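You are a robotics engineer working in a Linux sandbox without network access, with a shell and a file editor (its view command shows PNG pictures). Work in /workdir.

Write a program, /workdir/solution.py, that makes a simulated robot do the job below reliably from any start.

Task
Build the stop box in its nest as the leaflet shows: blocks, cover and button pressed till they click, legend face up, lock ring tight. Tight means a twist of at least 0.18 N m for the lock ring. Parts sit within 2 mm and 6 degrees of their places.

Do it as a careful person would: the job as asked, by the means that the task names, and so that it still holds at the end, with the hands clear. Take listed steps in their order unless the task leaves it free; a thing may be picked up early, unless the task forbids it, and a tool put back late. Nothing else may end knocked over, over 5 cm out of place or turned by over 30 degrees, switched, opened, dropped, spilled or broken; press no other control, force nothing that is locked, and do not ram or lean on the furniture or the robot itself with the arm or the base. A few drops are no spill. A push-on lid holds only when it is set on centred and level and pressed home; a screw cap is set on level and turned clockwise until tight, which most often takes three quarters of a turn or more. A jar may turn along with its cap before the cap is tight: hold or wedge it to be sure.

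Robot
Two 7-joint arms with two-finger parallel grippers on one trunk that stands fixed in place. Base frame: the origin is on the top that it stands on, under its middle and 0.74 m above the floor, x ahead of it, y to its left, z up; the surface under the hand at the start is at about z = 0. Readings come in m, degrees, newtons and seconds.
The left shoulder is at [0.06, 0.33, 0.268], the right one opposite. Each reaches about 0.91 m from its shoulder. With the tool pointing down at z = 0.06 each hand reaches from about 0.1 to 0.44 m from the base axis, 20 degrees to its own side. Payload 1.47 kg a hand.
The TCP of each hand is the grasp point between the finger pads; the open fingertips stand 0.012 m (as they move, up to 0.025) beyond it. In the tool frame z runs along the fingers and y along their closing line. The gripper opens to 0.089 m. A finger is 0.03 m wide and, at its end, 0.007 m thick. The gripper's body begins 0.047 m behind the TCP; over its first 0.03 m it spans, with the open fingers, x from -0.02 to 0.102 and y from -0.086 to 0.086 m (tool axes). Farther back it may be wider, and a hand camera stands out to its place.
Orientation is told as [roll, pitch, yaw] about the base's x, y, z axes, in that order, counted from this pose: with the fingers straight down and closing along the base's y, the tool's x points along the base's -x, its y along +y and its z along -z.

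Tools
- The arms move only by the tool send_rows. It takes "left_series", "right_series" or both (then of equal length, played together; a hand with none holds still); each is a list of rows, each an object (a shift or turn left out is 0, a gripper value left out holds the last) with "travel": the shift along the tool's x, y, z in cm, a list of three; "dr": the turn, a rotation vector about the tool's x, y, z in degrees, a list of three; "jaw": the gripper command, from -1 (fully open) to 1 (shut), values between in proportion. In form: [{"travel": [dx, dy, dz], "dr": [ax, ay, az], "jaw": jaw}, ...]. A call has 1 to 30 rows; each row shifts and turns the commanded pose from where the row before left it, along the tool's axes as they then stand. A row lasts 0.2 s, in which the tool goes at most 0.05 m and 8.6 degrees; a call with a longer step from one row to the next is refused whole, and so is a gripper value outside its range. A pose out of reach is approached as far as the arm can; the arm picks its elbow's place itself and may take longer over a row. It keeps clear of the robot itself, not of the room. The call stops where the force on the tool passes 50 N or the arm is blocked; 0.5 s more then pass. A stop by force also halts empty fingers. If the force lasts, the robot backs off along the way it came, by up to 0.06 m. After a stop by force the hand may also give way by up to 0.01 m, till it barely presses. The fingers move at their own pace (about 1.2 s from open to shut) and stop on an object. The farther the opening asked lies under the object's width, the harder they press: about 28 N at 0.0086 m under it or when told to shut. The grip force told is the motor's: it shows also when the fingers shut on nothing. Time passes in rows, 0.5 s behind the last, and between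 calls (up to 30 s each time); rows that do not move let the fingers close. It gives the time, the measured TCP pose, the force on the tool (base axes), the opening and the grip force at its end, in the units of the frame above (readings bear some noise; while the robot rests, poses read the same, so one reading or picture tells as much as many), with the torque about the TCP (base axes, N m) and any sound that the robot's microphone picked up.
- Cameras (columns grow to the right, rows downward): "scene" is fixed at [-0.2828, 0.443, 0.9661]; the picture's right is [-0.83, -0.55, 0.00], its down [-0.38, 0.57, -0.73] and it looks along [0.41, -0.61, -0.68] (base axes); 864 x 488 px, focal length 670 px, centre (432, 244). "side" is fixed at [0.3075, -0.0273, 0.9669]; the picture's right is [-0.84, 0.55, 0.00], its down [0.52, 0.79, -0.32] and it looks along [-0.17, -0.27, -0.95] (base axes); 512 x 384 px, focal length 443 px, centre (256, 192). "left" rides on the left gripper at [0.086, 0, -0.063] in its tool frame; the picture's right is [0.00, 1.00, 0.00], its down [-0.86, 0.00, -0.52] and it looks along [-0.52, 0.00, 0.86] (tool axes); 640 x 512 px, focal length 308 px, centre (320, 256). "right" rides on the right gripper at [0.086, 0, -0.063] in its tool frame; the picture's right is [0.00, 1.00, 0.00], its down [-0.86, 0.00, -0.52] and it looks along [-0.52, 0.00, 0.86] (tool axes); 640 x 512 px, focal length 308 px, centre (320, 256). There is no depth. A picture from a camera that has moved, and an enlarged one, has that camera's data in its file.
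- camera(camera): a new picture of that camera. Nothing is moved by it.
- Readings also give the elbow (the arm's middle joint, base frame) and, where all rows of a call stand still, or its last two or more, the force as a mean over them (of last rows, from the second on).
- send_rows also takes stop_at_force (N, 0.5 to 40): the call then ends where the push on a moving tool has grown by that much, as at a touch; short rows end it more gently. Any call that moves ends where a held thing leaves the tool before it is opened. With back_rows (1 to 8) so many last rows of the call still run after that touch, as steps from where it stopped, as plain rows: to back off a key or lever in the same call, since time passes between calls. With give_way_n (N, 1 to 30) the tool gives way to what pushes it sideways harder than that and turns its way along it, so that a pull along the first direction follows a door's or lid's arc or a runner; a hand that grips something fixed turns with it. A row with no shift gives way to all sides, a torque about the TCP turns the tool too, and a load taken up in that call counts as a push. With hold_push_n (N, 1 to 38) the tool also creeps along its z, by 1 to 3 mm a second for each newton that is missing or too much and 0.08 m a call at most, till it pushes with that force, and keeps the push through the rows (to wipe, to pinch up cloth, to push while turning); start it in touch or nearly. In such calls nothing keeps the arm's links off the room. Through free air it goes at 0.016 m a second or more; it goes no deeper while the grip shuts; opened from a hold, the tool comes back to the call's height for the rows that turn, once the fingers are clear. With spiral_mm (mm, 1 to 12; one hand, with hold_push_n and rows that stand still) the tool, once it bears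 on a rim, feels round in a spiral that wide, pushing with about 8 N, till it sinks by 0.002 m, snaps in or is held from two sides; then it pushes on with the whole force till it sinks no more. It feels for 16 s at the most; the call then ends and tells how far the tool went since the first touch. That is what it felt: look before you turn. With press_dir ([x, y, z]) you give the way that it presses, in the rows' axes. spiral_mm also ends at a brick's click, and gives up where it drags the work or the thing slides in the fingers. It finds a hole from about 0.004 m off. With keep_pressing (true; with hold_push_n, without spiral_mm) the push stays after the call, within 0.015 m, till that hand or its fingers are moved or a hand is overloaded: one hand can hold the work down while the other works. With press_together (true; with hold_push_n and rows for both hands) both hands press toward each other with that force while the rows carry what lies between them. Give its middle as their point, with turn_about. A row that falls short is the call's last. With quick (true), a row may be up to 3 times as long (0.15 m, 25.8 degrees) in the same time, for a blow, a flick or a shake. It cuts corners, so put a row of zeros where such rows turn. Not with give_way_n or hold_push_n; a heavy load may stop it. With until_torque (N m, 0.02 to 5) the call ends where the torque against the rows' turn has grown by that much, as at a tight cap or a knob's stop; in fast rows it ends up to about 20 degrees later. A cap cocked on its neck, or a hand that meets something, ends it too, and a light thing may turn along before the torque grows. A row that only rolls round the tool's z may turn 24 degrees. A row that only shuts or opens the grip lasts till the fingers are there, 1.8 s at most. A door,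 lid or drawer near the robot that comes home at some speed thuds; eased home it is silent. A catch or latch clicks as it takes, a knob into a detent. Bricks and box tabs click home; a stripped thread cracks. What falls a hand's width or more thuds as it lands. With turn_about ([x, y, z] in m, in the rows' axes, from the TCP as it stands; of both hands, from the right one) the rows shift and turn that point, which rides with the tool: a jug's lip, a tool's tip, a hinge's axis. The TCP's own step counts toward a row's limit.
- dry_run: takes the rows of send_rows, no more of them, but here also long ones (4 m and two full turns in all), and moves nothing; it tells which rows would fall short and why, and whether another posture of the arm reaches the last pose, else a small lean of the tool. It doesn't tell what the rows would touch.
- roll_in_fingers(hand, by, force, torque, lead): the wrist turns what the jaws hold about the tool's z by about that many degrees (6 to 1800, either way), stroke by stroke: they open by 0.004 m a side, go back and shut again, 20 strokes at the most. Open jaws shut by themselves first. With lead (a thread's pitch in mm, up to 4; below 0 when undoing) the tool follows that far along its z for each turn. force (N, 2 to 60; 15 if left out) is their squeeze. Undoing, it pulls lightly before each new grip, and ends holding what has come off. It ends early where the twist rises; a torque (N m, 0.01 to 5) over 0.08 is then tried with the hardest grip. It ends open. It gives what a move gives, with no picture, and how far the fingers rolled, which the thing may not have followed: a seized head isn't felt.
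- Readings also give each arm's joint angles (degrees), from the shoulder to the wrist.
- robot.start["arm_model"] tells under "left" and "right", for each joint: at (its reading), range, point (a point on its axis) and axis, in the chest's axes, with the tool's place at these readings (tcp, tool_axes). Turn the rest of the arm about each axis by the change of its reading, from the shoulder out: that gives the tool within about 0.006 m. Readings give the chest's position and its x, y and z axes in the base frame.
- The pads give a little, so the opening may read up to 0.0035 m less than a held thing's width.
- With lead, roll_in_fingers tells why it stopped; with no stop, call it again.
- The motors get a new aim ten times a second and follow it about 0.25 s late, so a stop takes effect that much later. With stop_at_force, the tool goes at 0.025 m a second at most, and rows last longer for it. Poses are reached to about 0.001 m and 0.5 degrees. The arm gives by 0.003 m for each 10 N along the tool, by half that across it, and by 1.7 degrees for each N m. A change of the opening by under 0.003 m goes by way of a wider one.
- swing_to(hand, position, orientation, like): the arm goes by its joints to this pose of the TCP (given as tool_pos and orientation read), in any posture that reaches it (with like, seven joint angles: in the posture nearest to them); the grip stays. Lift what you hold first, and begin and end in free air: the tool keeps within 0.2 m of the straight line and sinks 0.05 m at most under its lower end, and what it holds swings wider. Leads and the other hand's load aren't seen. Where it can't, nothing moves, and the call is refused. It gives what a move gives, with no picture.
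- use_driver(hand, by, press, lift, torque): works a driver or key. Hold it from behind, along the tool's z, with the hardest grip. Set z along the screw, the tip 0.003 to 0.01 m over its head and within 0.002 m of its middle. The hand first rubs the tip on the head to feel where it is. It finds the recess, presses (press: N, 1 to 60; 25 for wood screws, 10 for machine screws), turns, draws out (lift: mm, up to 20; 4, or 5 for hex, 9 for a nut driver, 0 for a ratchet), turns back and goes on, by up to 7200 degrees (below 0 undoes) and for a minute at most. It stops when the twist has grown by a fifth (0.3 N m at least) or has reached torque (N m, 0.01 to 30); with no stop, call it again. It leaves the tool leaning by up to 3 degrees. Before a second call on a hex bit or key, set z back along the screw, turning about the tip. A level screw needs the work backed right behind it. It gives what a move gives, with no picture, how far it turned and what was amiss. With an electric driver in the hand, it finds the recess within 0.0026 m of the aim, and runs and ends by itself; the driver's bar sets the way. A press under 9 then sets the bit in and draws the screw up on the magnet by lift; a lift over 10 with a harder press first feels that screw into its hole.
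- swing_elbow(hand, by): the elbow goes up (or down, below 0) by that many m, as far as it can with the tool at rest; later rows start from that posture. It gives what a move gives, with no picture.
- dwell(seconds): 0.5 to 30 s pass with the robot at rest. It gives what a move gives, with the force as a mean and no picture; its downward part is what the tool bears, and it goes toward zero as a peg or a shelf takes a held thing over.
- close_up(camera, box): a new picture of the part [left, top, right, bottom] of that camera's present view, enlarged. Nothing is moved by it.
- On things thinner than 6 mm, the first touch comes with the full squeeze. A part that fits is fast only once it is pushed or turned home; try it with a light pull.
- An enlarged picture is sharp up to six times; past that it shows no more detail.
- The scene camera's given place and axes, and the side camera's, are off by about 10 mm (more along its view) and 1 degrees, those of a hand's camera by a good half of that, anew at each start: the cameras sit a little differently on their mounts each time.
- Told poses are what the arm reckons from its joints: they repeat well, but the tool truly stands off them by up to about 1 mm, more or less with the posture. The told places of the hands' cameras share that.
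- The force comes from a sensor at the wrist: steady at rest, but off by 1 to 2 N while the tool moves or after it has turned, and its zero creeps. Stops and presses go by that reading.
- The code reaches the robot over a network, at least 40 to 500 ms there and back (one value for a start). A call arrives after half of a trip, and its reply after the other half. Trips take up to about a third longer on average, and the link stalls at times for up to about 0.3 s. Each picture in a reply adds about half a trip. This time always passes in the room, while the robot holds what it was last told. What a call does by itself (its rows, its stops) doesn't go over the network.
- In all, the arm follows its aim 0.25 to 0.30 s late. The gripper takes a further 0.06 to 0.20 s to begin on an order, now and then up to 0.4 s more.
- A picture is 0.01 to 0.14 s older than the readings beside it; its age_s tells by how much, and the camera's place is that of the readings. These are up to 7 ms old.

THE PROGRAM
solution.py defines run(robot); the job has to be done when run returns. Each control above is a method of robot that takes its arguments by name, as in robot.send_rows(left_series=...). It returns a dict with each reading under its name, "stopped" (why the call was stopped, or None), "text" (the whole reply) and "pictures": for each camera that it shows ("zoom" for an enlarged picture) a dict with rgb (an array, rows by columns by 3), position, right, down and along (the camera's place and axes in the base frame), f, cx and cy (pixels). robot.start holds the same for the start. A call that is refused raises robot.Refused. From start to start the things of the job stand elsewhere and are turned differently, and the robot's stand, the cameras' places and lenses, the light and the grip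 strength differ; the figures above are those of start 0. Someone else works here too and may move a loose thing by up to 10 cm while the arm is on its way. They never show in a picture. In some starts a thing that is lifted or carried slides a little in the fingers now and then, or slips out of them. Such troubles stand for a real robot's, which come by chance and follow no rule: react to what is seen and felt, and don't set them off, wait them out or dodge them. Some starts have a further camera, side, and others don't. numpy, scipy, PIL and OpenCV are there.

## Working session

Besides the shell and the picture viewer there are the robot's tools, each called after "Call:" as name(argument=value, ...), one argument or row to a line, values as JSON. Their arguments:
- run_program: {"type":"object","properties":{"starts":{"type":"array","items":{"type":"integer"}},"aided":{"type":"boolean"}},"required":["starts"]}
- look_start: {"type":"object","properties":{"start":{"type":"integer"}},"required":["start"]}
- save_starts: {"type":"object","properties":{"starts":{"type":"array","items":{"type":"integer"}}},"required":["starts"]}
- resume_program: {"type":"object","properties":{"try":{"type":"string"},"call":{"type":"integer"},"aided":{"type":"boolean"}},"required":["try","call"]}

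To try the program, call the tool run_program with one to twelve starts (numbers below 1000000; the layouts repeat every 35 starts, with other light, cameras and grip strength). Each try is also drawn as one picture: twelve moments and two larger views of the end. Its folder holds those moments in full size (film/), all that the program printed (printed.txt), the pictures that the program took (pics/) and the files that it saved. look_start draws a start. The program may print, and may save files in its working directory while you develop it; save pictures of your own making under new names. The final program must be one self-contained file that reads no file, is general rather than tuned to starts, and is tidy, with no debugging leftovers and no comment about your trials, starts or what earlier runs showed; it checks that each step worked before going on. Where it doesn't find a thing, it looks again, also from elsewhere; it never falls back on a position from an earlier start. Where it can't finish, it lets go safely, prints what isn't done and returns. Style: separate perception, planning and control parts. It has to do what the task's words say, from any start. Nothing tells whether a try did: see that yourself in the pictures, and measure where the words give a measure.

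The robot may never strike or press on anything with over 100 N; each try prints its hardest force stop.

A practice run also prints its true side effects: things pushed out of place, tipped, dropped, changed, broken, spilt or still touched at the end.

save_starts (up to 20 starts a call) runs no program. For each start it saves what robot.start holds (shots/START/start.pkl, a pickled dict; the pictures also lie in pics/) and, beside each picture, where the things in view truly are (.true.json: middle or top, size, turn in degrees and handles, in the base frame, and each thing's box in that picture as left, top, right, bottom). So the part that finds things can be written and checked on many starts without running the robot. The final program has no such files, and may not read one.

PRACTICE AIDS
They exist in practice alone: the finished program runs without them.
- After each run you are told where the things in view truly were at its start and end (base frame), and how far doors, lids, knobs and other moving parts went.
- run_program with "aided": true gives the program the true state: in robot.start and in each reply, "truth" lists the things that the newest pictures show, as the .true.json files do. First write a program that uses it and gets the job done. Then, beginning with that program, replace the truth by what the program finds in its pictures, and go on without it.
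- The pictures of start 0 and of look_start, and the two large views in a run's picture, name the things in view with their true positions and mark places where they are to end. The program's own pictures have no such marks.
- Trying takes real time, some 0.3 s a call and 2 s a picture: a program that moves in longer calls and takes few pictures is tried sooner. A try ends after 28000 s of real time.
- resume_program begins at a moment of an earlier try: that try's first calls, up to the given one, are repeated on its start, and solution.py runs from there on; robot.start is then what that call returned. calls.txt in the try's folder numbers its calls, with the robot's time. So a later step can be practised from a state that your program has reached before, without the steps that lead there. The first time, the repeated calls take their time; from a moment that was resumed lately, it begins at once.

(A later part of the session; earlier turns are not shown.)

View /workdir/runs/084_start332/film.png

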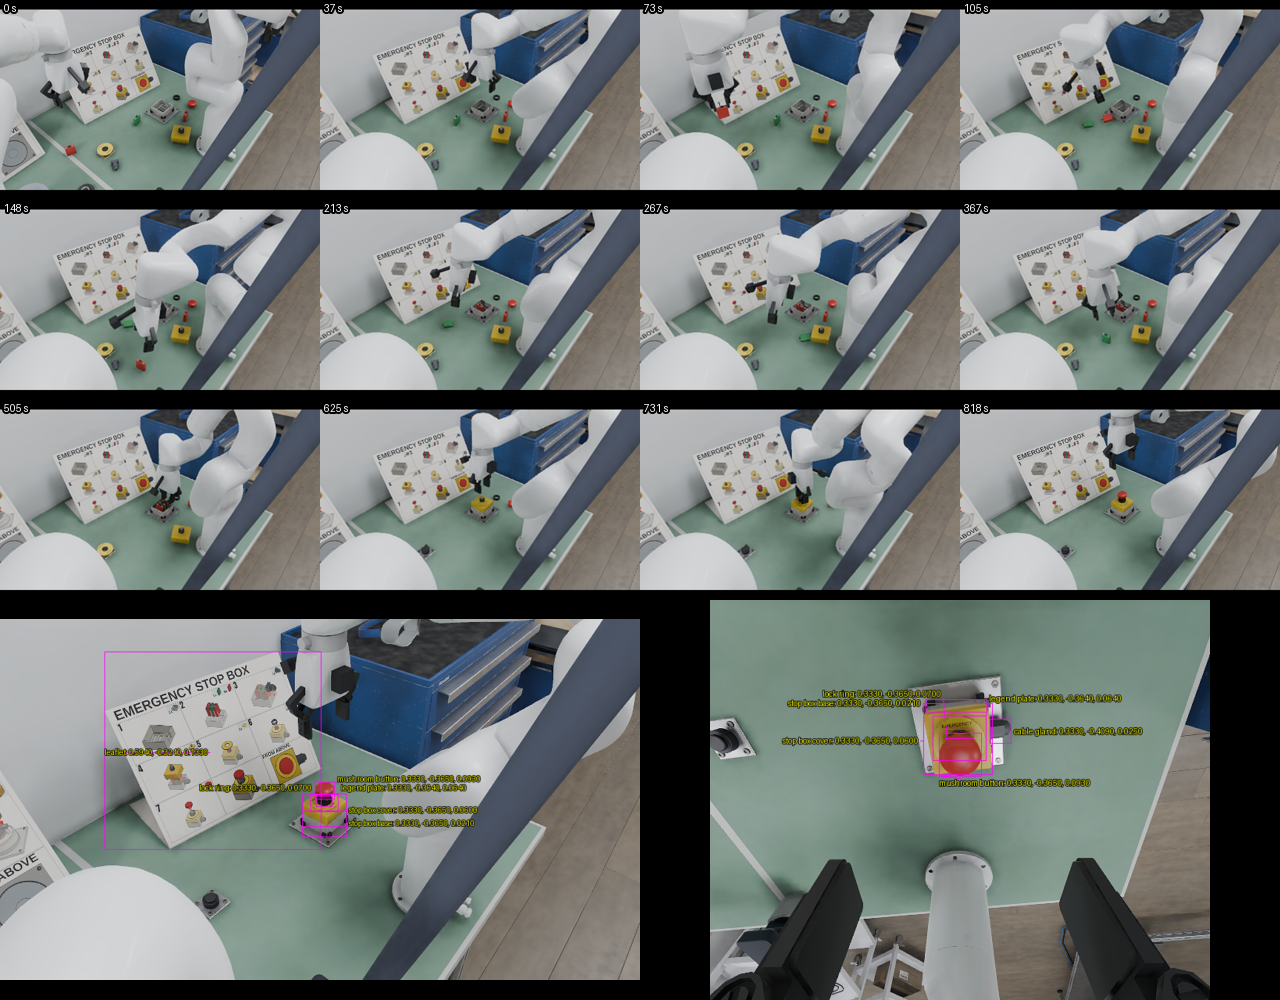

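```bash
cd /workdir && ls runs/084_start332 runs/084_start332/film && cat src/35_room.py src/36_measure.py src/50_arm.py
```

```text
runs/084_start332:
calls.txt
film
film.png
pics
printed.txt
solution.py

runs/084_start332/film:
00_0s.png
01_37s.png
02_73s.png
03_105s.png
04_148s.png
05_213s.png
06_267s.png
07_367s.png
08_505s.png
09_625s.png
10_731s.png
11_818s.png
class Room:
    """What stands on the table besides the job's things: the space that no picture has shown to be empty."""
    CELL, LEVEL, TALLEST, WALL = 8, 12, 300, 600

    def __init__(self, views, things):
        self.cells = np.moveaxis(np.mgrid[-160:800:self.CELL, -880:600:self.CELL], 0, -1).astype(float)
        self.heights = np.full(self.cells.shape[:2], self.TALLEST)
        for view in views:
            self.carve(view, self.clear_pixels(view, things))
        if views:
            beyond = (self.cells[..., 0] > 520) | (self.cells[..., 1] < -650)  # where no hand has been
            self.heights[beyond & (self.heights == self.TALLEST)] = self.WALL
        lowest = ndimage.minimum_filter(self.heights, 3)
        layers = [np.insert(self.cells[(lowest <= level) & (level <= self.heights)], 2, level, axis=1)
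                  for level in range(self.LEVEL, self.WALL + 1, self.LEVEL)]
        self.cloud = np.vstack([TRUNK.cloud, *layers])  # of its surface only
        self.core = ndimage.minimum_filter(self.heights, 7) * bool(views)

    def cell(self, points):
        index = np.round((points[..., :2] - self.cells[0, 0]) / self.CELL).astype(int)
        return tuple(np.clip(index, 0, np.subtract(self.heights.shape, 1)).T)

    def height_at(self, point):
        return self.heights[self.cell(point)]

    def buries(self, points):
        """Whether any of the points lies deep inside something that is higher than the parts."""
        return np.any(self.core[self.cell(points)] > np.maximum(points[..., 2], 100))

    def forget(self, thing):
        """Clears the bump that a part left in the map while it was not known."""
        if self.height_at(thing.middle) > 0:
            reach = thing.kind.solid.radius + 15
            self.cloud = self.cloud[np.linalg.norm((self.cloud - thing.middle) * (1, 1, 0.4), axis=1) > reach]

    @staticmethod
    def clear_pixels(view, things):
        """Where a view shows the table with its white tape, or a known thing with its shadow."""
        scale = view.focal / view.pose[2, 3]
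        clear = ~closed(view.colours != TABLE, 4)
        for thing in things:
            clear |= grown(view.silhouette(thing.kind.solid, thing.pose), 8 * scale)
        clear |= closed(clear, 18 * scale) & np.isin(view.colours, (WHITE, GREY, DARK, GLARE))
        return closed(clear, 6 * scale) & (view.colours != HIDDEN)

    def carve(self, view, clear):
        for level in range(0, self.TALLEST, self.LEVEL):
            pixels = view.project(np.insert(self.cells, 2, level, axis=2)).round().astype(int)
            empty = view.inside(pixels) & (self.heights > level)
            empty[empty] = clear[pixels[empty][:, 1], pixels[empty][:, 0]]
            self.heights[empty] = level


# ======================================================================================
# Perception: exact poses from close views
# ======================================================================================

def plainness(seen, solid, reach):
    """The mean strength of the edges within reach (mm) of a solid's, over pairs of a view and its pose there."""
    strengths = []
    for view, pose in seen:
        edges, pixels = view.edges(solid, pose), np.ceil(reach * view.scale(moved(pose, solid.middle)))
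        if len(edges.points):
            strengths += list(edge_strengths(view, edges, np.arange(-pixels, pixels + 0.1, 0.5), BRIGHTNESS).max(1))
    return np.minimum(strengths, 15).sum() / max(len(strengths), 1)


def calibrate(camera, nest, near, far):
    """Finds how the camera sits on the hand, from views of the nest with the hand turned both ways.

    Returns the pose of the nest, with x toward the slot of the base, and the share of edges met.
    """
    def mount(values):
        return CAMERA_MOUNT @ motion(values[:6])

    def plate(values):
        return nest @ shift(*values[6:8]) @ turn(z=values[8])

    def base(values):
        return plate(values) @ shift(*values[9:11]) @ turn(z=values[11])

    def in_camera(view, place, values):
        """High over the nest the arm has another posture, and truly stands a little elsewhere than it reckons."""
        tool = shift(*values[12:]) @ view.tool if view.tool[2, 3] > 100 else view.tool
        return inverse(tool @ mount(values)) @ place(values)

    def sights(views, solid, place, channels, **options):
        return [Sight(view, solid, partial(in_camera, view, place), channels, **options) for view in views]

    spread, values = (5, 5, 8, 0.5, 0.5, 0.5, 15, 15, 5, 0.5, 0.5, 0.5, 0.7, 0.7), None
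    outlines = sights(near, NEST, plate, HUE) + sights(far, NEST, plate, HUE, slack=2.0)
    for reach in (15, 12, 10, 8, 6, 4, 3, 2, 1.2, 1, 0.7, 0.5, 0.5):
        rims = sights(near, RIM, base, BRIGHTNESS) if reach < 1.5 else []
        values, shares = fit_edges(outlines + rims, spread, [reach], values)
        camera.mount = mount(values)

    def inner_edges(side):
        seen = [(view, view.pose @ in_camera(view, base, values) @ side) for view in near]
        return plainness(seen, SLOT, 0.8) * plainness(seen, RIBS, 1.5)

    side = max((turn(z=angle) for angle in (0, 90, 180, 270)), key=inner_edges)
    camera.debug = values, np.sort([inner_edges(turn(z=a)) for a in (0, 90, 180, 270)])  #D
    return plate(values) @ side, np.mean(shares[:len(near)])


FIXED = 0.01


def table_spread(kind, pose):
    """How far a fit may move a thing that lies on the table."""
    return 2, 2, FIXED, FIXED, FIXED, 6 if kind.period_at(pose) else FIXED


def fit_pose(view, kind, pose, spread, reaches, frame=None, screens=()):
    """Moves a thing till its edges fit a view; returns the share of them that were met, and its pose.

    spread is how far it is expected to shift along the axes of a frame and to turn about them.
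    """
    frame = shift(*moved(pose, kind.solid.middle)) if frame is None else frame
    back, rest = inverse(view.pose) @ frame, inverse(frame) @ pose
    sight = Sight(view, kind.solid, lambda values: back @ motion(values) @ rest, kind.channels, screens)
    values, shares = fit_edges([sight], spread, reaches)
    note("fit", kind.name, values, round(shares[0], 2))  #D
    return shares[0], frame @ motion(values) @ rest


def edge_contrasts(view, thing, shifts, step, screens=()):
    """For each shift of a thing and each point of its edges: the change of colour over a step (mm) to both sides."""
    edges = view.edges(thing.kind.solid, thing.pose, screens)
    if not len(edges.points):
        return np.zeros((len(shifts), 1))
    pixels = view.project(moved(thing.pose, edges.points) + shifts[:, None])
    across = step * view.scale(thing.middle) * edges.normals
    change = sample(view.smooth, pixels + across) - sample(view.smooth, pixels - across)
    return np.sqrt(np.minimum(np.linalg.norm(change @ thing.kind.channels.T, axis=2), 50))


def level_shifts(reach, count):
    return np.mgrid[-reach:reach:count * 1j, -reach:reach:count * 1j, :1].reshape(3, -1).T


def snap_to_edges(views, kind, pose, step=5):
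    """Shifts and turns a thing on the table to where its edges meet the strongest ones of the pictures."""
    middle, shifts, options = moved(pose, kind.solid.middle), level_shifts(9, 19), []
    for angle in range(0, kind.period_at(pose) or 1, step):
        turned = shift(*middle) @ turn(z=angle) @ shift(*-middle) @ pose
        scores = sum(edge_contrasts(view, Thing(kind, turned), shifts, 0.7).mean(1) for view in views)
        options.append((scores.max(), shift(*shifts[scores.argmax()]) @ turned))
    return max(options, key=SCORE)[1]


def measure_on_table(view, thing):
    """The exact pose of a thing that lies about where it was last seen, or None if it does not."""
    kind = thing.kind
    score, pose = settle([view], kind, thing.pose)
    note("settle", kind.name, round(score, 2), pose[:2, 3] - thing.pose[:2, 3])  #D
    if score < LEAST_MATCH:
        return None
    share, pose = fit_pose(view, kind, snap_to_edges([view], kind, pose), table_spread(kind, pose), (1.5, 1, 0.7, 0.5))
    return pose if share > 0.4 else None


def measure_in_hand(view, kind, held):
    """The pose of a held part in the tool's frame; it may have slid and swung between the pads."""
    pads = view.tool @ shift(z=fingertip(view.gap) - 6)
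    share, pose = 0, None
    for across, along, swing, reaches in ((0.1, 1, 0.25, (1.5,)), (0.2, 4, 1, (5, 3, 2)), (6, 8, 10, (8, 6, 4, 3, 2))):
        if share < 0.85:
            spread = across, 0.3, along, 0.25, swing, 0.25
            fit = fit_pose(view, kind, view.tool @ held, spread, (*reaches, 1.2, 0.7, 0.4), pads)
            share, pose = fit if fit[0] > share + 0.1 else (share, pose)
    return inverse(view.tool) @ pose if share > 0.35 else None


def measure_box(view, nest, landmarks, things):
    """The pose of the box, which has a little play in its nest, from the edges of its landmarks.

    The landmarks, and the things that may hide them, are given as they stand when the box is centred.
    """
    shifts = level_shifts(3.3, 23)
    contrasts = np.hstack([edge_contrasts(view, mark, shifts, 0.4, screens_of(things, mark)) for mark in landmarks])
    start = shift(*shifts[np.argmax(contrasts.mean(1) - 0.03 * (shifts ** 2).sum(1))]) @ nest

    def box(values):
        return start @ shift(*values[:2]) @ turn(z=values[2])

    def place(mark, values):
        return inverse(view.pose) @ box(values) @ inverse(nest) @ mark.pose

    sights = [Sight(view, mark.kind.solid, partial(place, mark), mark.kind.channels, screens_of(things, mark))
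              for mark in landmarks]
    values, shares = fit_edges(sights, (0.6, 0.6, 0.6), (0.8, 0.6, 0.4))
    note("box", view.tool[:3, :3].T @ (box(values) - nest)[:3, 3], "yaw %.1f" % values[2], np.array(shares))  #D
    return box(values) if max(shares) > 0.45 else nest


def screens_of(things, but):
    """The solids that may hide a thing."""
    return [(thing.kind.solid, thing.pose) for thing in things
            if thing.kind is not but.kind or distance(thing.pose, but.pose) > 8]


def is_at(thing, pose, proud=5):
    """Whether a part is at a place, or at most so proud of it, as nearly as pictures tell."""
    offset, period = inverse(pose) @ thing.pose, thing.kind.period
    return np.hypot(*offset[:2, 3]) < 3.5 and -5 < offset[2, 3] < max(proud, 5) and lean(offset) < 6 \
        and not (period and abs(wrap(heading(offset), period)) > 6)


def fit_on_seat(view, thing, things):
    spread = (1.5, 1.5, 0.4 if thing.kind.thin else 2, FIXED, FIXED, 2 if thing.kind.period else FIXED)
    return fit_pose(view, thing.kind, thing.pose, spread, (2, 1.2, 0.7, 0.4), screens=screens_of(things, thing))


def sits_there(view, thing, things):
    """Whether a view shows a part at its place among other things, with any lettering on top."""
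    share, pose = fit_on_seat(view, thing, things)
    blank = thing.kind.lettered and read_marks([view], thing.kind, pose)[0] < -0.22
    return share > 0.45 and not blank and is_at(Thing(thing.kind, pose), thing.pose)


def lettering_turn(view, thing, things):
    """How far a seated part's lettering is turned from where it should be; None if the view does not show it."""
    seen, pose = read_marks([view], thing.kind, fit_on_seat(view, thing, things)[1])
    note("lettering", seen, heading(pose))  #D
    return heading(inverse(thing.pose) @ pose) if seen > 0.1 else None


# ======================================================================================
# Control: one arm with its gripper and camera
# ======================================================================================

class Arm:
    """Speaks to the robot for one arm, and keeps track of the pose that it was last told."""

    def __init__(self, robot, side, readings):
        self.robot, self.side, self.readings = robot, side, readings
        chest = shift(*np.multiply(robot.start["chest position"], 1000))
        chest[:3, :3] = np.transpose(robot.start["chest axes"])
        self.chain = Chain(robot.start["arm_model"][side], chest)
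        self.camera = Camera()
        self.aim = self.pose
        self.sounds = []

    def reading(self, name):
        return self.readings[f"{self.side}_{name}"]

    @property
    def pose(self):
        pose = shift(*np.multiply(self.reading("tool_pos"), 1000))
        pose[:3, :3] = Rotation.from_euler("xyz", self.reading("orientation"), degrees=True).as_matrix()
        return pose @ POINT_DOWN

    @property
    def gap(self):
        return self.reading("finger_gap") * 1000

    @property
    def joints(self):
        return np.array(self.reading("joint angles"))

    @property
    def elbow_lean(self):
        return abs(self.joints[2])

    @property
    def twist(self):
        """The torque that resists a clockwise turn, seen from above."""
        return self.reading("torque")[2]

    def call(self, control, **arguments):
        reply = getattr(self.robot, control)(**arguments)
        self.readings.update(reply)
        for heard in re.findall(r"^heard: (.*)", reply["text"], re.MULTILINE):
            self.sounds += heard.split(", ")
        log_call(self, control, arguments, reply)  #D
        return reply

    def send(self, rows, **options):
        return self.call("send_rows", **{f"{self.side}_series": rows}, **options)

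    def rows(self, poses, step, swing):
        """Rows that lead from the aim through these poses, each within a step and a swing."""
        rows, here = [], self.aim
        for goal in poses:
            start = here
            count = int(np.ceil(max(distance(here, goal) / step, angle_between(here, goal) / swing, 1e-6)))
            for i in range(count):
                there = blend(start, goal, (i + 1) / count)
                travel, rotation = moved(inverse(here), there[:3, 3]).round(1), turn_between(here, there).round(1)
                rows.append({"travel": (travel / 10).tolist(), "dr": rotation.tolist()})
                here = here @ shift(*travel) @ turn(*rotation)
        return rows

    def follow(self, *poses, step=25.0, swing=8.0, gap=None, **options):
        """Moves through poses in straight lines and tells whether the last one was reached."""
        rows = self.rows(poses, step, swing)
        if gap is not None:
            rows[0]["jaw"] = self.jaw(gap)
        return self.play(rows, **options) and self.arrived(poses[-1])

    def play(self, rows, **options):
        """Sends any number of rows and tells whether they ran to their end."""
        for first in range(0, len(rows), 30):
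            if self.send(rows[first:first + 30], **options)["stopped"]:
                self.aim = self.pose
                return False
        for row in rows:
            self.aim = self.aim @ shift(*np.multiply(row["travel"], 10)) @ turn(*row["dr"])
        return True

    def roll(self, angle, swing, sink=0.0, **options):
        """Turns about the tool's axis, clockwise from above, by a swing to a row; tells whether it got there."""
        row = {"travel": [0, 0, sink / 10], "dr": [0, 0, float(np.copysign(swing, angle))]}
        return self.play([row] * round(abs(angle) / swing), **options)

    def swing(self, joints, halvings=2):
        """Goes to a posture by the joints, in halves if the arc is too wide; tells whether it got there."""
        pose = self.chain.forward(joints)[0]
        angles = Rotation.from_matrix((pose @ POINT_DOWN)[:3, :3]).as_euler("xyz", degrees=True)
        try:
            self.call("swing_to", hand=self.side, position=(pose[:3, 3] / 1000).tolist(),
                      orientation=angles.tolist(), like=joints.tolist())
        except self.robot.Refused:
            note("refused", halvings, vec(pose), joints)  #D
            return halvings > 0 and all(self.swing(half, halvings - 1) for half in ((self.joints + joints) / 2, joints))
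        self.aim = pose
        return self.arrived(pose)

    def arrived(self, pose):
        there = distance(self.pose, pose) < 2.5 and angle_between(self.pose, pose) < 2
        if not there:
            self.aim = self.pose
        return there

    def dry_run(self, *poses):
        return self.robot.dry_run(**{f"{self.side}_series": self.rows(poses, 1000, 170)})["text"]

    def can_follow(self, *poses):
        """Whether the tool gets through poses in straight lines."""
        return "fall short" not in self.dry_run(*poses)

    def can_reach(self, pose):
        """Whether the tool gets to a pose in any posture."""
        return "no clear posture" not in self.dry_run(pose)

    @staticmethod
    def jaw(gap):
        return float(np.clip(1 - 2 * gap / FULL_GAP, -1, 1))

    def set_gap(self, gap):
        self.send([{"jaw": self.jaw(gap)}])

    def weigh(self):
        """The downward force on the tool at rest."""
        self.call("dwell", seconds=1)
        return -self.reading("contact_force")[2]

    def look(self, around=None, radius=0.0):
        """A picture from the hand's camera: its whole view, or enlarged round a point."""
        if around is None:
            picture = self.call("camera", camera=self.side)["pictures"][self.side]
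        else:
            picture = self.call("close_up", camera=self.side, box=self.frame(around, radius))["pictures"]["zoom"]
        left, _, right = np.linalg.svd(np.column_stack([picture[axis] for axis in ("right", "down", "along")]))
        tool = self.pose
        tool[:3, :3] = left @ right @ CAMERA_MOUNT[:3, :3].T
        log_view(self, picture, tool)  #D
        return View(picture, tool, self.gap, self.camera)

    def frame(self, point, radius):
        """The box of the camera's view that holds a ball."""
        told = self.robot.start["pictures"][self.side]
        size = np.array(told["rgb"].shape[1::-1])
        x, y, depth = moved(inverse(self.pose @ self.camera.mount), point)
        depth = max(depth, 30.0)
        half = np.minimum(size / size[1] * told["f"] * radius / depth, size / 2)
        middle = np.clip((told["cx"] + told["f"] * x / depth, told["cy"] + told["f"] * y / depth), half, size - half)
        return [int(round(limit)) for limit in (*(middle - half), *(middle + half))]
```

Call:
run_program(
  starts=[340,341,342,343,344,345,346,347,348,349,350,351],
)

```text
start 340: the program ran to its end; ended at 563 s after 472 calls; force stops 0; side effects: none; picture: runs/085_start340/film.png
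truly, at the start (base frame, m): cable gland middle [0.457, -0.148, 0.01], turned -174.0 degrees; legend plate middle [0.358, -0.06, 0.018], turned -90.0 degrees; stop box cover middle [0.212, -0.294, 0.031], turned -63.0 degrees; lock ring middle [0.2, -0.566, 0.005], turned -22.0 degrees; mushroom button middle [0.381, -0.486, 0.014], turned -75.0 degrees; red contact block middle [0.252, -0.138, 0.022], turned 71.0 degrees; green contact block middle [0.408, -0.313, 0.022], turned -106.0 degrees; red contact block middle [0.303, -0.224, 0.022], turned 77.0 degrees; stop box base middle [0.333, -0.365, 0.021], turned -90.0 degrees; joint cover middle [0.323, 0.225, 0.083], turned -90.0 degrees; leaflet middle [0.603, -0.307, 0.133], turned -90.0 degrees; worn brake disc middle [0.283, 0.09, 0.008], turned -80.0 degrees; leaflet middle [0.622, 0.295, 0.133], turned -90.0 degrees
truly, at the end (base frame, m): cable gland middle [0.333, -0.41, 0.025], turned -91.0 degrees; legend plate middle [0.333, -0.365, 0.064], turned -91.0 degrees; stop box cover middle [0.333, -0.365, 0.06], turned -91.0 degrees; lock ring middle [0.333, -0.365, 0.07], turned -15.0 degrees; mushroom button middle [0.333, -0.365, 0.093], turned -57.0 degrees; red contact block middle [0.333, -0.349, 0.032], turned -90.0 degrees; green contact block middle [0.333, -0.365, 0.032], turned 90.0 degrees; red contact block middle [0.333, -0.381, 0.032], turned -90.0 degrees; stop box base middle [0.333, -0.365, 0.021], turned -91.0 degrees; leaflet middle [0.603, -0.307, 0.133], turned -90.0 degrees; joint cover middle [0.323, 0.225, 0.083], turned -90.0 degrees
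Trying again: the button is no longer where it was.
Built: 5 parts clicked home, and the lock ring took 0.27 N m.

start 341: the program ran to its end; ended at 768 s after 606 calls; force stops 0; side effects: none; picture: runs/085_start341/film.png
truly, at the start (base frame, m): cable gland middle [0.211, -0.408, 0.01], turned -129.0 degrees; legend plate middle [0.358, -0.06, 0.018], turned -90.0 degrees; stop box cover middle [0.144, -0.527, 0.031], turned 31.0 degrees; lock ring middle [0.431, -0.455, 0.005], turned -128.0 degrees; mushroom button middle [0.331, -0.511, 0.014], turned 143.0 degrees; red contact block middle [0.372, -0.241, 0.022], turned -143.0 degrees; green contact block middle [0.198, -0.028, 0.022], turned 44.0 degrees; red contact block middle [0.223, 0.023, 0.022], turned -80.0 degrees; leaflet middle [0.606, -0.261, 0.133], turned -85.0 degrees; worn brake disc middle [0.283, 0.09, 0.008], turned -80.0 degrees; joint cover middle [0.323, 0.225, 0.083], turned -90.0 degrees; leaflet middle [0.622, 0.295, 0.133], turned -90.0 degrees; stop box base middle [0.333, -0.365, 0.021], turned -90.0 degrees; safety goggles middle [0.518, -0.88, 0.257], turned -80.0 degrees
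truly, at the end (base frame, m): cable gland middle [0.333, -0.41, 0.025], turned -91.0 degrees; legend plate middle [0.333, -0.365, 0.064], turned -91.0 degrees; stop box cover middle [0.333, -0.365, 0.06], turned 180.0 degrees; lock ring middle [0.333, -0.365, 0.07], turned -106.0 degrees; mushroom button middle [0.333, -0.365, 0.093], turned 170.0 degrees; red contact block middle [0.333, -0.349, 0.032], turned 90.0 degrees; green contact block middle [0.333, -0.365, 0.032], turned -91.0 degrees; red contact block middle [0.333, -0.381, 0.032], turned 89.0 degrees; stop box base middle [0.333, -0.365, 0.021], turned -91.0 degrees; leaflet middle [0.606, -0.261, 0.133], turned -85.0 degrees; joint cover middle [0.323, 0.225, 0.083], turned -90.0 degrees
Trying again: the gland does not sit in the fingers as it should.
Trying again: the gland slipped out of the fingers.
Built: 5 parts clicked home, and the lock ring took 0.27 N m.

start 342: the program ran to its end; ended at 540 s after 462 calls; force stops 0; side effects: none; picture: runs/085_start342/film.png
truly, at the start (base frame, m): cable gland middle [0.352, -0.132, 0.01], turned 5.0 degrees; legend plate middle [0.258, 0.14, 0.018], turned -90.0 degrees; stop box cover middle [0.084, -0.166, 0.031], turned -146.0 degrees; lock ring middle [0.342, -0.207, 0.005], turned -93.0 degrees; mushroom button middle [0.28, -0.065, 0.014], turned -7.0 degrees; red contact block middle [0.342, -0.063, 0.022], turned 30.0 degrees; green contact block middle [0.103, 0.005, 0.022], turned 18.0 degrees; red contact block middle [-0.019, 0.169, 0.022], turned -12.0 degrees; safety goggles middle [0.418, -0.68, 0.257], turned -80.0 degrees; leaflet middle [0.523, -0.019, 0.133], turned -93.0 degrees; top tool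 cabinet drawer middle [0.316, -0.83, 0.123], slid to 0.0 (shut 0.0, open 0.375); stop box base middle [0.233, -0.165, 0.021], turned -90.0 degrees
truly, at the end (base frame, m): cable gland middle [0.233, -0.21, 0.025], turned -91.0 degrees; legend plate middle [0.233, -0.165, 0.064], turned -91.0 degrees; stop box cover middle [0.233, -0.165, 0.06], turned 179.0 degrees; lock ring middle [0.233, -0.165, 0.07], turned -26.0 degrees; mushroom button middle [0.233, -0.165, 0.093], turned -23.0 degrees; red contact block middle [0.233, -0.181, 0.032], turned 90.0 degrees; green contact block middle [0.233, -0.165, 0.032], turned -91.0 degrees; red contact block middle [0.233, -0.149, 0.032], turned 89.0 degrees; stop box base middle [0.233, -0.165, 0.021], turned -91.0 degrees; joint cover middle [0.223, 0.425, 0.083], turned -90.0 degrees; leaflet middle [0.523, -0.019, 0.133], turned -93.0 degrees; leaflet middle [0.522, 0.495, 0.133], turned -90.0 degrees
truly, parts that move: top tool cabinet drawer slides from 0 (shut) to 375 (open) mm: 0 at the start, 0 to 0 on the way, 0 at the end
Built: 5 parts clicked home, and the lock ring took 0.29 N m.

start 343: the program ran to its end; ended at 671 s after 562 calls; force stops 0; side effects: none; picture: runs/085_start343/film.png
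truly, at the start (base frame, m): cable gland middle [0.236, -0.295, 0.01], turned 114.0 degrees; legend plate middle [0.358, -0.06, 0.018], turned -90.0 degrees; stop box cover middle [0.317, -0.542, 0.031], turned -132.0 degrees; lock ring middle [0.475, -0.531, 0.005], turned -128.0 degrees; mushroom button middle [0.416, -0.452, 0.014], turned 77.0 degrees; red contact block middle [0.187, -0.281, 0.022], turned -172.0 degrees; green contact block middle [0.454, -0.228, 0.022], turned 75.0 degrees; red contact block middle [0.164, -0.213, 0.022], turned -88.0 degrees; stop box base middle [0.333, -0.365, 0.021], turned -90.0 degrees; leaflet middle [0.611, -0.247, 0.133], turned -96.0 degrees; joint cover middle [0.323, 0.225, 0.083], turned -90.0 degrees; worn brake disc middle [0.283, 0.09, 0.008], turned -80.0 degrees; leaflet middle [0.622, 0.295, 0.133], turned -90.0 degrees
truly, at the end (base frame, m): cable gland middle [0.333, -0.409, 0.025], turned -90.0 degrees; legend plate middle [0.333, -0.365, 0.064], turned -89.0 degrees; stop box cover middle [0.333, -0.365, 0.06], turned 180.0 degrees; lock ring middle [0.333, -0.365, 0.07], turned -107.0 degrees; mushroom button middle [0.333, -0.364, 0.093], turned 103.0 degrees; red contact block middle [0.333, -0.349, 0.032], turned 90.0 degrees; green contact block middle [0.333, -0.365, 0.032], turned -90.0 degrees; red contact block middle [0.333, -0.381, 0.032], turned 90.0 degrees; stop box base middle [0.333, -0.365, 0.021], turned -90.0 degrees; leaflet middle [0.611, -0.247, 0.133], turned -96.0 degrees; joint cover middle [0.323, 0.225, 0.083], turned -90.0 degrees
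Trying again: the red block slipped out of the fingers.
Built: 5 parts clicked home, and the lock ring took 0.28 N m.

start 344: the program ran to its end; ended at 553 s after 477 calls; force stops 0; side effects: none; picture: runs/085_start344/film.png
truly, at the start (base frame, m): cable gland middle [0.324, -0.158, 0.01], turned 41.0 degrees; legend plate middle [0.358, -0.06, 0.018], turned -90.0 degrees; stop box cover middle [0.24, -0.252, 0.031], turned 94.0 degrees; lock ring middle [0.303, -0.556, 0.005], turned -167.0 degrees; mushroom button middle [0.208, -0.511, 0.014], turned -136.0 degrees; red contact block middle [0.403, -0.275, 0.022], turned -97.0 degrees; green contact block middle [0.139, -0.103, 0.022], turned 110.0 degrees; red contact block middle [0.398, -0.21, 0.022], turned 171.0 degrees; leaflet middle [0.577, -0.39, 0.133], turned -99.0 degrees; stop box base middle [0.333, -0.365, 0.021], turned -90.0 degrees; worn brake disc middle [0.283, 0.09, 0.008], turned -80.0 degrees; joint cover middle [0.323, 0.225, 0.083], turned -90.0 degrees
truly, at the end (base frame, m): cable gland middle [0.333, -0.41, 0.025], turned -91.0 degrees; legend plate middle [0.333, -0.365, 0.064], turned -91.0 degrees; stop box cover middle [0.333, -0.365, 0.06], turned 89.0 degrees; lock ring middle [0.333, -0.365, 0.07], turned -144.0 degrees; mushroom button middle [0.333, -0.365, 0.093], turned -92.0 degrees; red contact block middle [0.333, -0.381, 0.032], turned 89.0 degrees; green contact block middle [0.333, -0.365, 0.032], turned 89.0 degrees; red contact block middle [0.333, -0.349, 0.032], turned -91.0 degrees; stop box base middle [0.333, -0.365, 0.021], turned -91.0 degrees; leaflet middle [0.577, -0.39, 0.133], turned -99.0 degrees; joint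 cover middle [0.323, 0.225, 0.083], turned -90.0 degrees
Built: 5 parts clicked home, and the lock ring took 0.28 N m.

start 345: the program ran to its end; ended at 569 s after 523 calls; force stops 0; side effects: none; picture: runs/085_start345/film.png
truly, at the start (base frame, m): cable gland middle [0.286, -0.21, 0.01], turned -60.0 degrees; legend plate middle [0.258, -0.06, 0.018], turned -90.0 degrees; stop box cover middle [0.188, -0.518, 0.031], turned -105.0 degrees; lock ring middle [0.329, -0.456, 0.005], turned -134.0 degrees; mushroom button middle [0.164, -0.247, 0.014], turned 138.0 degrees; red contact block middle [0.076, -0.161, 0.022], turned 153.0 degrees; green contact block middle [0.404, -0.089, 0.022], turned 158.0 degrees; red contact block middle [0.218, -0.149, 0.022], turned 54.0 degrees; leaflet middle [0.501, -0.393, 0.133], turned -97.0 degrees; leaflet middle [0.522, 0.295, 0.133], turned -90.0 degrees; worn brake disc middle [0.183, 0.09, 0.008], turned -80.0 degrees; joint cover middle [0.223, 0.225, 0.083], turned -90.0 degrees; stop box base middle [0.233, -0.365, 0.021], turned -90.0 degrees
truly, at the end (base frame, m): cable gland middle [0.233, -0.41, 0.025], turned -91.0 degrees; legend plate middle [0.233, -0.365, 0.064], turned -91.0 degrees; stop box cover middle [0.233, -0.365, 0.06], turned -91.0 degrees; lock ring middle [0.233, -0.365, 0.07], turned 7.0 degrees; mushroom button middle [0.233, -0.365, 0.093], turned 43.0 degrees; red contact block middle [0.233, -0.381, 0.032], turned -91.0 degrees; green contact block middle [0.233, -0.365, 0.032], turned 89.0 degrees; red contact block middle [0.233, -0.349, 0.032], turned -91.0 degrees; stop box base middle [0.233, -0.365, 0.021], turned -91.0 degrees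; leaflet middle [0.501, -0.393, 0.133], turned -97.0 degrees; joint cover middle [0.223, 0.225, 0.083], turned -90.0 degrees; leaflet middle [0.522, 0.295, 0.133], turned -90.0 degrees
Trying again: the button is no longer where it was.
Built: 5 parts clicked home, and the lock ring took 0.28 N m.

start 346: the program ran to its end; ended at 584 s after 500 calls; force stops 0; side effects: none; picture: runs/085_start346/film.png
truly, at the start (base frame, m): cable gland middle [0.175, -0.001, 0.01], turned 119.0 degrees; legend plate middle [0.258, 0.14, 0.018], turned -90.0 degrees; stop box cover middle [0.096, -0.211, 0.031], turned -41.0 degrees; lock ring middle [0.198, -0.063, 0.005], turned 64.0 degrees; mushroom button middle [0.187, -0.354, 0.014], turned 144.0 degrees; red contact block middle [0.248, 0.213, 0.022], turned 0.0 degrees; green contact block middle [0.054, 0.136, 0.022], turned 77.0 degrees; red contact block middle [0.275, -0.089, 0.022], turned -30.0 degrees; leaflet middle [0.489, -0.091, 0.133], turned -98.0 degrees; safety goggles middle [0.418, -0.68, 0.257], turned -80.0 degrees; stop box base middle [0.233, -0.165, 0.021], turned -90.0 degrees; top tool cabinet drawer middle [0.316, -0.83, 0.123], slid to 0.0 (shut 0.0, open 0.375)
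truly, at the end (base frame, m): cable gland middle [0.233, -0.21, 0.025], turned -91.0 degrees; legend plate middle [0.233, -0.165, 0.064], turned -92.0 degrees; stop box cover middle [0.233, -0.165, 0.06], turned -91.0 degrees; lock ring middle [0.233, -0.165, 0.07], turned 25.0 degrees; mushroom button middle [0.233, -0.165, 0.093], turned -156.0 degrees; green contact block middle [0.233, -0.165, 0.032], turned 89.0 degrees; red contact block middle [0.233, -0.181, 0.032], turned 89.0 degrees; stop box base middle [0.233, -0.165, 0.021], turned -91.0 degrees; joint cover middle [0.223, 0.425, 0.083], turned -90.0 degrees; leaflet middle [0.489, -0.091, 0.133], turned -98.0 degrees; leaflet middle [0.522, 0.495, 0.133], turned -90.0 degrees
truly, parts that move: top tool cabinet drawer slides from 0 (shut) to 375 (open) mm: 0 at the start, 0 to 0 on the way, 0 at the end
Built: 5 parts clicked home, and the lock ring took 0.23 N m.

start 347: the program ran to its end; ended at 775 s after 513 calls; force stops 0; side effects: none; picture: runs/085_start347/film.png
truly, at the start (base frame, m): cable gland middle [0.196, -0.306, 0.01], turned -58.0 degrees; legend plate middle [0.358, -0.06, 0.018], turned -90.0 degrees; stop box cover middle [0.233, -0.51, 0.031], turned 2.0 degrees; lock ring middle [0.266, -0.153, 0.005], turned 84.0 degrees; mushroom button middle [0.342, -0.254, 0.014], turned -108.0 degrees; red contact block middle [0.264, -0.055, 0.022], turned -65.0 degrees; green contact block middle [0.351, -0.12, 0.022], turned 45.0 degrees; red contact block middle [0.437, -0.392, 0.022], turned 29.0 degrees; stop box base middle [0.333, -0.365, 0.021], turned -90.0 degrees; leaflet middle [0.568, -0.201, 0.133], turned -90.0 degrees; joint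 cover middle [0.323, 0.225, 0.083], turned -90.0 degrees; worn brake disc middle [0.283, 0.09, 0.008], turned -80.0 degrees; leaflet middle [0.622, 0.295, 0.133], turned -90.0 degrees
truly, at the end (base frame, m): cable gland middle [0.333, -0.41, 0.025], turned -91.0 degrees; legend plate middle [0.333, -0.365, 0.064], turned -91.0 degrees; stop box cover middle [0.333, -0.365, 0.06], turned 0.0 degrees; lock ring middle [0.333, -0.365, 0.07], turned 16.0 degrees; mushroom button middle [0.333, -0.365, 0.093], turned -168.0 degrees; red contact block middle [0.333, -0.349, 0.032], turned 89.0 degrees; green contact block middle [0.333, -0.365, 0.032], turned -91.0 degrees; red contact block middle [0.333, -0.381, 0.032], turned 89.0 degrees; stop box base middle [0.333, -0.365, 0.021], turned -91.0 degrees; leaflet middle [0.568, -0.201, 0.133], turned -90.0 degrees; joint cover middle [0.323, 0.225, 0.083], turned -90.0 degrees
Trying again: the cover is no longer where it was.
Built: 5 parts clicked home, and the lock ring took 0.28 N m.

start 348: the program ran to its end; ended at 540 s after 485 calls; force stops 0; side effects: none; picture: runs/085_start348/film.png
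truly, at the start (base frame, m): cable gland middle [0.472, -0.423, 0.01], turned 76.0 degrees; legend plate middle [0.358, -0.06, 0.018], turned -90.0 degrees; stop box cover middle [0.373, -0.515, 0.031], turned -145.0 degrees; lock ring middle [0.196, -0.293, 0.005], turned -33.0 degrees; mushroom button middle [0.378, -0.276, 0.014], turned -73.0 degrees; red contact block middle [0.268, -0.275, 0.022], turned 135.0 degrees; green contact block middle [0.123, -0.239, 0.022], turned -2.0 degrees; red contact block middle [0.32, -0.123, 0.022], turned 33.0 degrees; stop box base middle [0.333, -0.365, 0.021], turned -90.0 degrees; worn brake disc middle [0.283, 0.09, 0.008], turned -80.0 degrees; joint cover middle [0.323, 0.225, 0.083], turned -90.0 degrees; leaflet middle [0.622, -0.315, 0.133], turned -90.0 degrees; safety goggles middle [0.518, -0.88, 0.257], turned -80.0 degrees
truly, at the end (base frame, m): cable gland middle [0.333, -0.41, 0.025], turned -90.0 degrees; legend plate middle [0.333, -0.365, 0.064], turned -90.0 degrees; stop box cover middle [0.333, -0.365, 0.06], turned -90.0 degrees; lock ring middle [0.333, -0.365, 0.07], turned -69.0 degrees; mushroom button middle [0.333, -0.365, 0.093], turned -165.0 degrees; red contact block middle [0.333, -0.349, 0.032], turned 90.0 degrees; green contact block middle [0.333, -0.365, 0.032], turned -90.0 degrees; red contact block middle [0.333, -0.381, 0.032], turned -90.0 degrees; stop box base middle [0.333, -0.365, 0.021], turned -90.0 degrees; leaflet middle [0.622, -0.315, 0.133], turned -90.0 degrees; joint cover middle [0.323, 0.225, 0.083], turned -90.0 degrees
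Built: 5 parts clicked home, and the lock ring took 0.26 N m.

start 349: the program ran to its end; ended at 567 s after 496 calls; force stops 0; side effects: none; picture: runs/085_start349/film.png
truly, at the start (base frame, m): cable gland middle [0.181, -0.147, 0.01], turned -2.0 degrees; legend plate middle [0.358, -0.06, 0.018], turned -90.0 degrees; stop box cover middle [0.359, -0.221, 0.031], turned -141.0 degrees; lock ring middle [0.234, -0.507, 0.005], turned 79.0 degrees; mushroom button middle [0.412, -0.398, 0.014], turned -34.0 degrees; red contact block middle [0.268, -0.093, 0.022], turned -119.0 degrees; green contact block middle [0.183, -0.335, 0.022], turned 94.0 degrees; red contact block middle [0.471, -0.183, 0.022], turned -162.0 degrees; leaflet middle [0.616, -0.273, 0.133], turned -94.0 degrees; worn brake disc middle [0.283, 0.09, 0.008], turned -80.0 degrees; stop box base middle [0.333, -0.365, 0.021], turned -90.0 degrees; joint cover middle [0.323, 0.225, 0.083], turned -90.0 degrees; leaflet middle [0.622, 0.295, 0.133], turned -90.0 degrees
truly, at the end (base frame, m): cable gland middle [0.333, -0.41, 0.025], turned -91.0 degrees; legend plate middle [0.333, -0.365, 0.064], turned -91.0 degrees; stop box cover middle [0.333, -0.365, 0.06], turned 179.0 degrees; lock ring middle [0.333, -0.365, 0.07], turned 116.0 degrees; mushroom button middle [0.333, -0.365, 0.093], turned 11.0 degrees; red contact block middle [0.333, -0.349, 0.032], turned 90.0 degrees; green contact block middle [0.333, -0.365, 0.032], turned -91.0 degrees; red contact block middle [0.333, -0.381, 0.032], turned 89.0 degrees; stop box base middle [0.333, -0.365, 0.021], turned -91.0 degrees; leaflet middle [0.616, -0.273, 0.133], turned -94.0 degrees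; joint cover middle [0.323, 0.225, 0.083], turned -90.0 degrees
Trying again: the ring slipped out of the fingers.
Built: 5 parts clicked home, and the lock ring took 0.28 N m.

start 350: the program ran to its end; ended at 623 s after 445 calls; force stops 0; side effects: none; picture: runs/085_start350/film.png
truly, at the start (base frame, m): cable gland middle [0.176, -0.045, 0.01], turned -157.0 degrees; legend plate middle [0.308, -0.06, 0.018], turned -90.0 degrees; stop box cover middle [0.198, -0.572, 0.031], turned 65.0 degrees; lock ring middle [0.346, -0.152, 0.005], turned 32.0 degrees; mushroom button middle [0.166, -0.233, 0.014], turned 140.0 degrees; red contact block middle [0.219, -0.1, 0.022], turned 74.0 degrees; green contact block middle [0.384, -0.247, 0.022], turned 71.0 degrees; red contact block middle [0.422, -0.38, 0.022], turned -62.0 degrees; leaflet middle [0.571, -0.2, 0.133], turned -89.0 degrees; stop box base middle [0.283, -0.365, 0.021], turned -90.0 degrees; joint cover middle [0.273, 0.225, 0.083], turned -90.0 degrees; worn brake disc middle [0.233, 0.09, 0.008], turned -80.0 degrees; safety goggles middle [0.468, -0.88, 0.257], turned -80.0 degrees; leaflet middle [0.572, 0.295, 0.133], turned -90.0 degrees
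truly, at the end (base frame, m): cable gland middle [0.283, -0.409, 0.025], turned -90.0 degrees; legend plate middle [0.284, -0.365, 0.064], turned -90.0 degrees; stop box cover middle [0.283, -0.365, 0.06], turned 0.0 degrees; lock ring middle [0.283, -0.365, 0.07], turned -35.0 degrees; mushroom button middle [0.283, -0.365, 0.093], turned 85.0 degrees; red contact block middle [0.283, -0.349, 0.032], turned -90.0 degrees; green contact block middle [0.283, -0.365, 0.032], turned -90.0 degrees; red contact block middle [0.283, -0.381, 0.032], turned -91.0 degrees; stop box base middle [0.283, -0.365, 0.021], turned -90.0 degrees; leaflet middle [0.571, -0.2, 0.133], turned -89.0 degrees; joint cover middle [0.273, 0.225, 0.083], turned -90.0 degrees
Built: 5 parts clicked home, and the lock ring took 0.29 N m.

start 351: the program ran to its end; ended at 634 s after 510 calls; force stops 0; side effects: none; picture: runs/085_start351/film.png
truly, at the start (base frame, m): cable gland middle [0.394, -0.199, 0.01], turned 141.0 degrees; legend plate middle [0.358, -0.06, 0.018], turned -90.0 degrees; stop box cover middle [0.512, -0.597, 0.031], turned 149.0 degrees; lock ring middle [0.379, -0.465, 0.005], turned 45.0 degrees; mushroom button middle [0.315, -0.474, 0.014], turned -68.0 degrees; red contact block middle [0.16, 0.024, 0.022], turned 80.0 degrees; green contact block middle [0.203, -0.336, 0.022], turned -154.0 degrees; red contact block middle [0.288, -0.219, 0.022], turned 52.0 degrees; stop box base middle [0.333, -0.365, 0.021], turned -90.0 degrees; safety goggles middle [0.518, -0.88, 0.257], turned -80.0 degrees; worn brake disc middle [0.283, 0.09, 0.008], turned -80.0 degrees; leaflet middle [0.562, -0.284, 0.133], turned -80.0 degrees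; joint cover middle [0.323, 0.225, 0.083], turned -90.0 degrees
truly, at the end (base frame, m): cable gland middle [0.333, -0.41, 0.025], turned -91.0 degrees; legend plate middle [0.333, -0.365, 0.064], turned -91.0 degrees; stop box cover middle [0.333, -0.365, 0.06], turned 89.0 degrees; lock ring middle [0.333, -0.365, 0.07], turned 173.0 degrees; mushroom button middle [0.333, -0.365, 0.093], turned 7.0 degrees; red contact block middle [0.333, -0.381, 0.032], turned -91.0 degrees; green contact block middle [0.333, -0.365, 0.032], turned 89.0 degrees; red contact block middle [0.333, -0.349, 0.032], turned -90.0 degrees; stop box base middle [0.333, -0.365, 0.021], turned -91.0 degrees; leaflet middle [0.562, -0.284, 0.133], turned -80.0 degrees; joint cover middle [0.323, 0.225, 0.083], turned -90.0 degrees
Built: 5 parts clicked home, and the lock ring took 0.26 N m.
```

```bash
cd /workdir && ls runs/085_start346/pics | grep png | wc -l && ls runs/085_start346/pics | grep png | tr '\n' ' ' && grep -n "until_torque" runs/085_start346/calls.txt | cut -c1-220 | tail -8; tail -60 runs/085_start346/calls.txt | cut -c1-200 | head -40
```

```text
52
000_left.png 000_right.png 000_scene.png 000_side.png 008_right.png 012_right.png 015_right.png 019_right.png 022_right.png 025_right.png 029_zoom.png 033_zoom.png 038_zoom.png 046_zoom.png 059_zoom.png 076_zoom.png 077_zoom.png 085_zoom.png 098_zoom.png 131_zoom.png 149_zoom.png 150_zoom.png 157_zoom.png 169_zoom.png 186_zoom.png 187_zoom.png 194_zoom.png 205_zoom.png 222_zoom.png 223_zoom.png 241_zoom.png 253_zoom.png 283_zoom.png 299_zoom.png 300_zoom.png 306_zoom.png 318_zoom.png 334_zoom.png 335_zoom.png 347_zoom.png 358_zoom.png 374_zoom.png 375_zoom.png 387_zoom.png 394_zoom.png 479_zoom.png 490_zoom.png 518_zoom.png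 532_zoom.png 533_zoom.png 539_zoom.png 546_zoom.png 441 516.0 s swing_to
442 516.1 s dry_run
443 517.4 s send_rows
444 517.5 s dry_run
445 517.6 s close_up
446 518.2 s dry_run
447 518.4 s dry_run
448 520.0 s dwell
449 520.8 s send_rows
450 524.1 s send_rows
451 525.7 s send_rows
452 527.0 s send_rows
453 528.6 s send_rows
454 528.8 s dry_run
455 531.9 s send_rows
456 534.5 s swing_to
457 534.6 s dry_run
458 538.2 s send_rows
459 538.3 s dry_run
460 540.6 s send_rows
461 542.5 s send_rows
462 543.8 s send_rows
463 545.2 s send_rows
464 545.6 s dry_run
465 545.7 s dry_run
466 545.8 s dry_run
467 547.0 s send_rows
468 548.2 s swing_to
469 548.3 s dry_run
470 549.6 s send_rows
471 549.7 s dry_run
472 549.8 s close_up
473 550.2 s dry_run
474 550.3 s dry_run
475 551.9 s dwell
476 552.8 s send_rows
477 556.0 s send_rows
478 557.7 s send_rows
479 558.9 s send_rows
480 560.4 s send_rows
```

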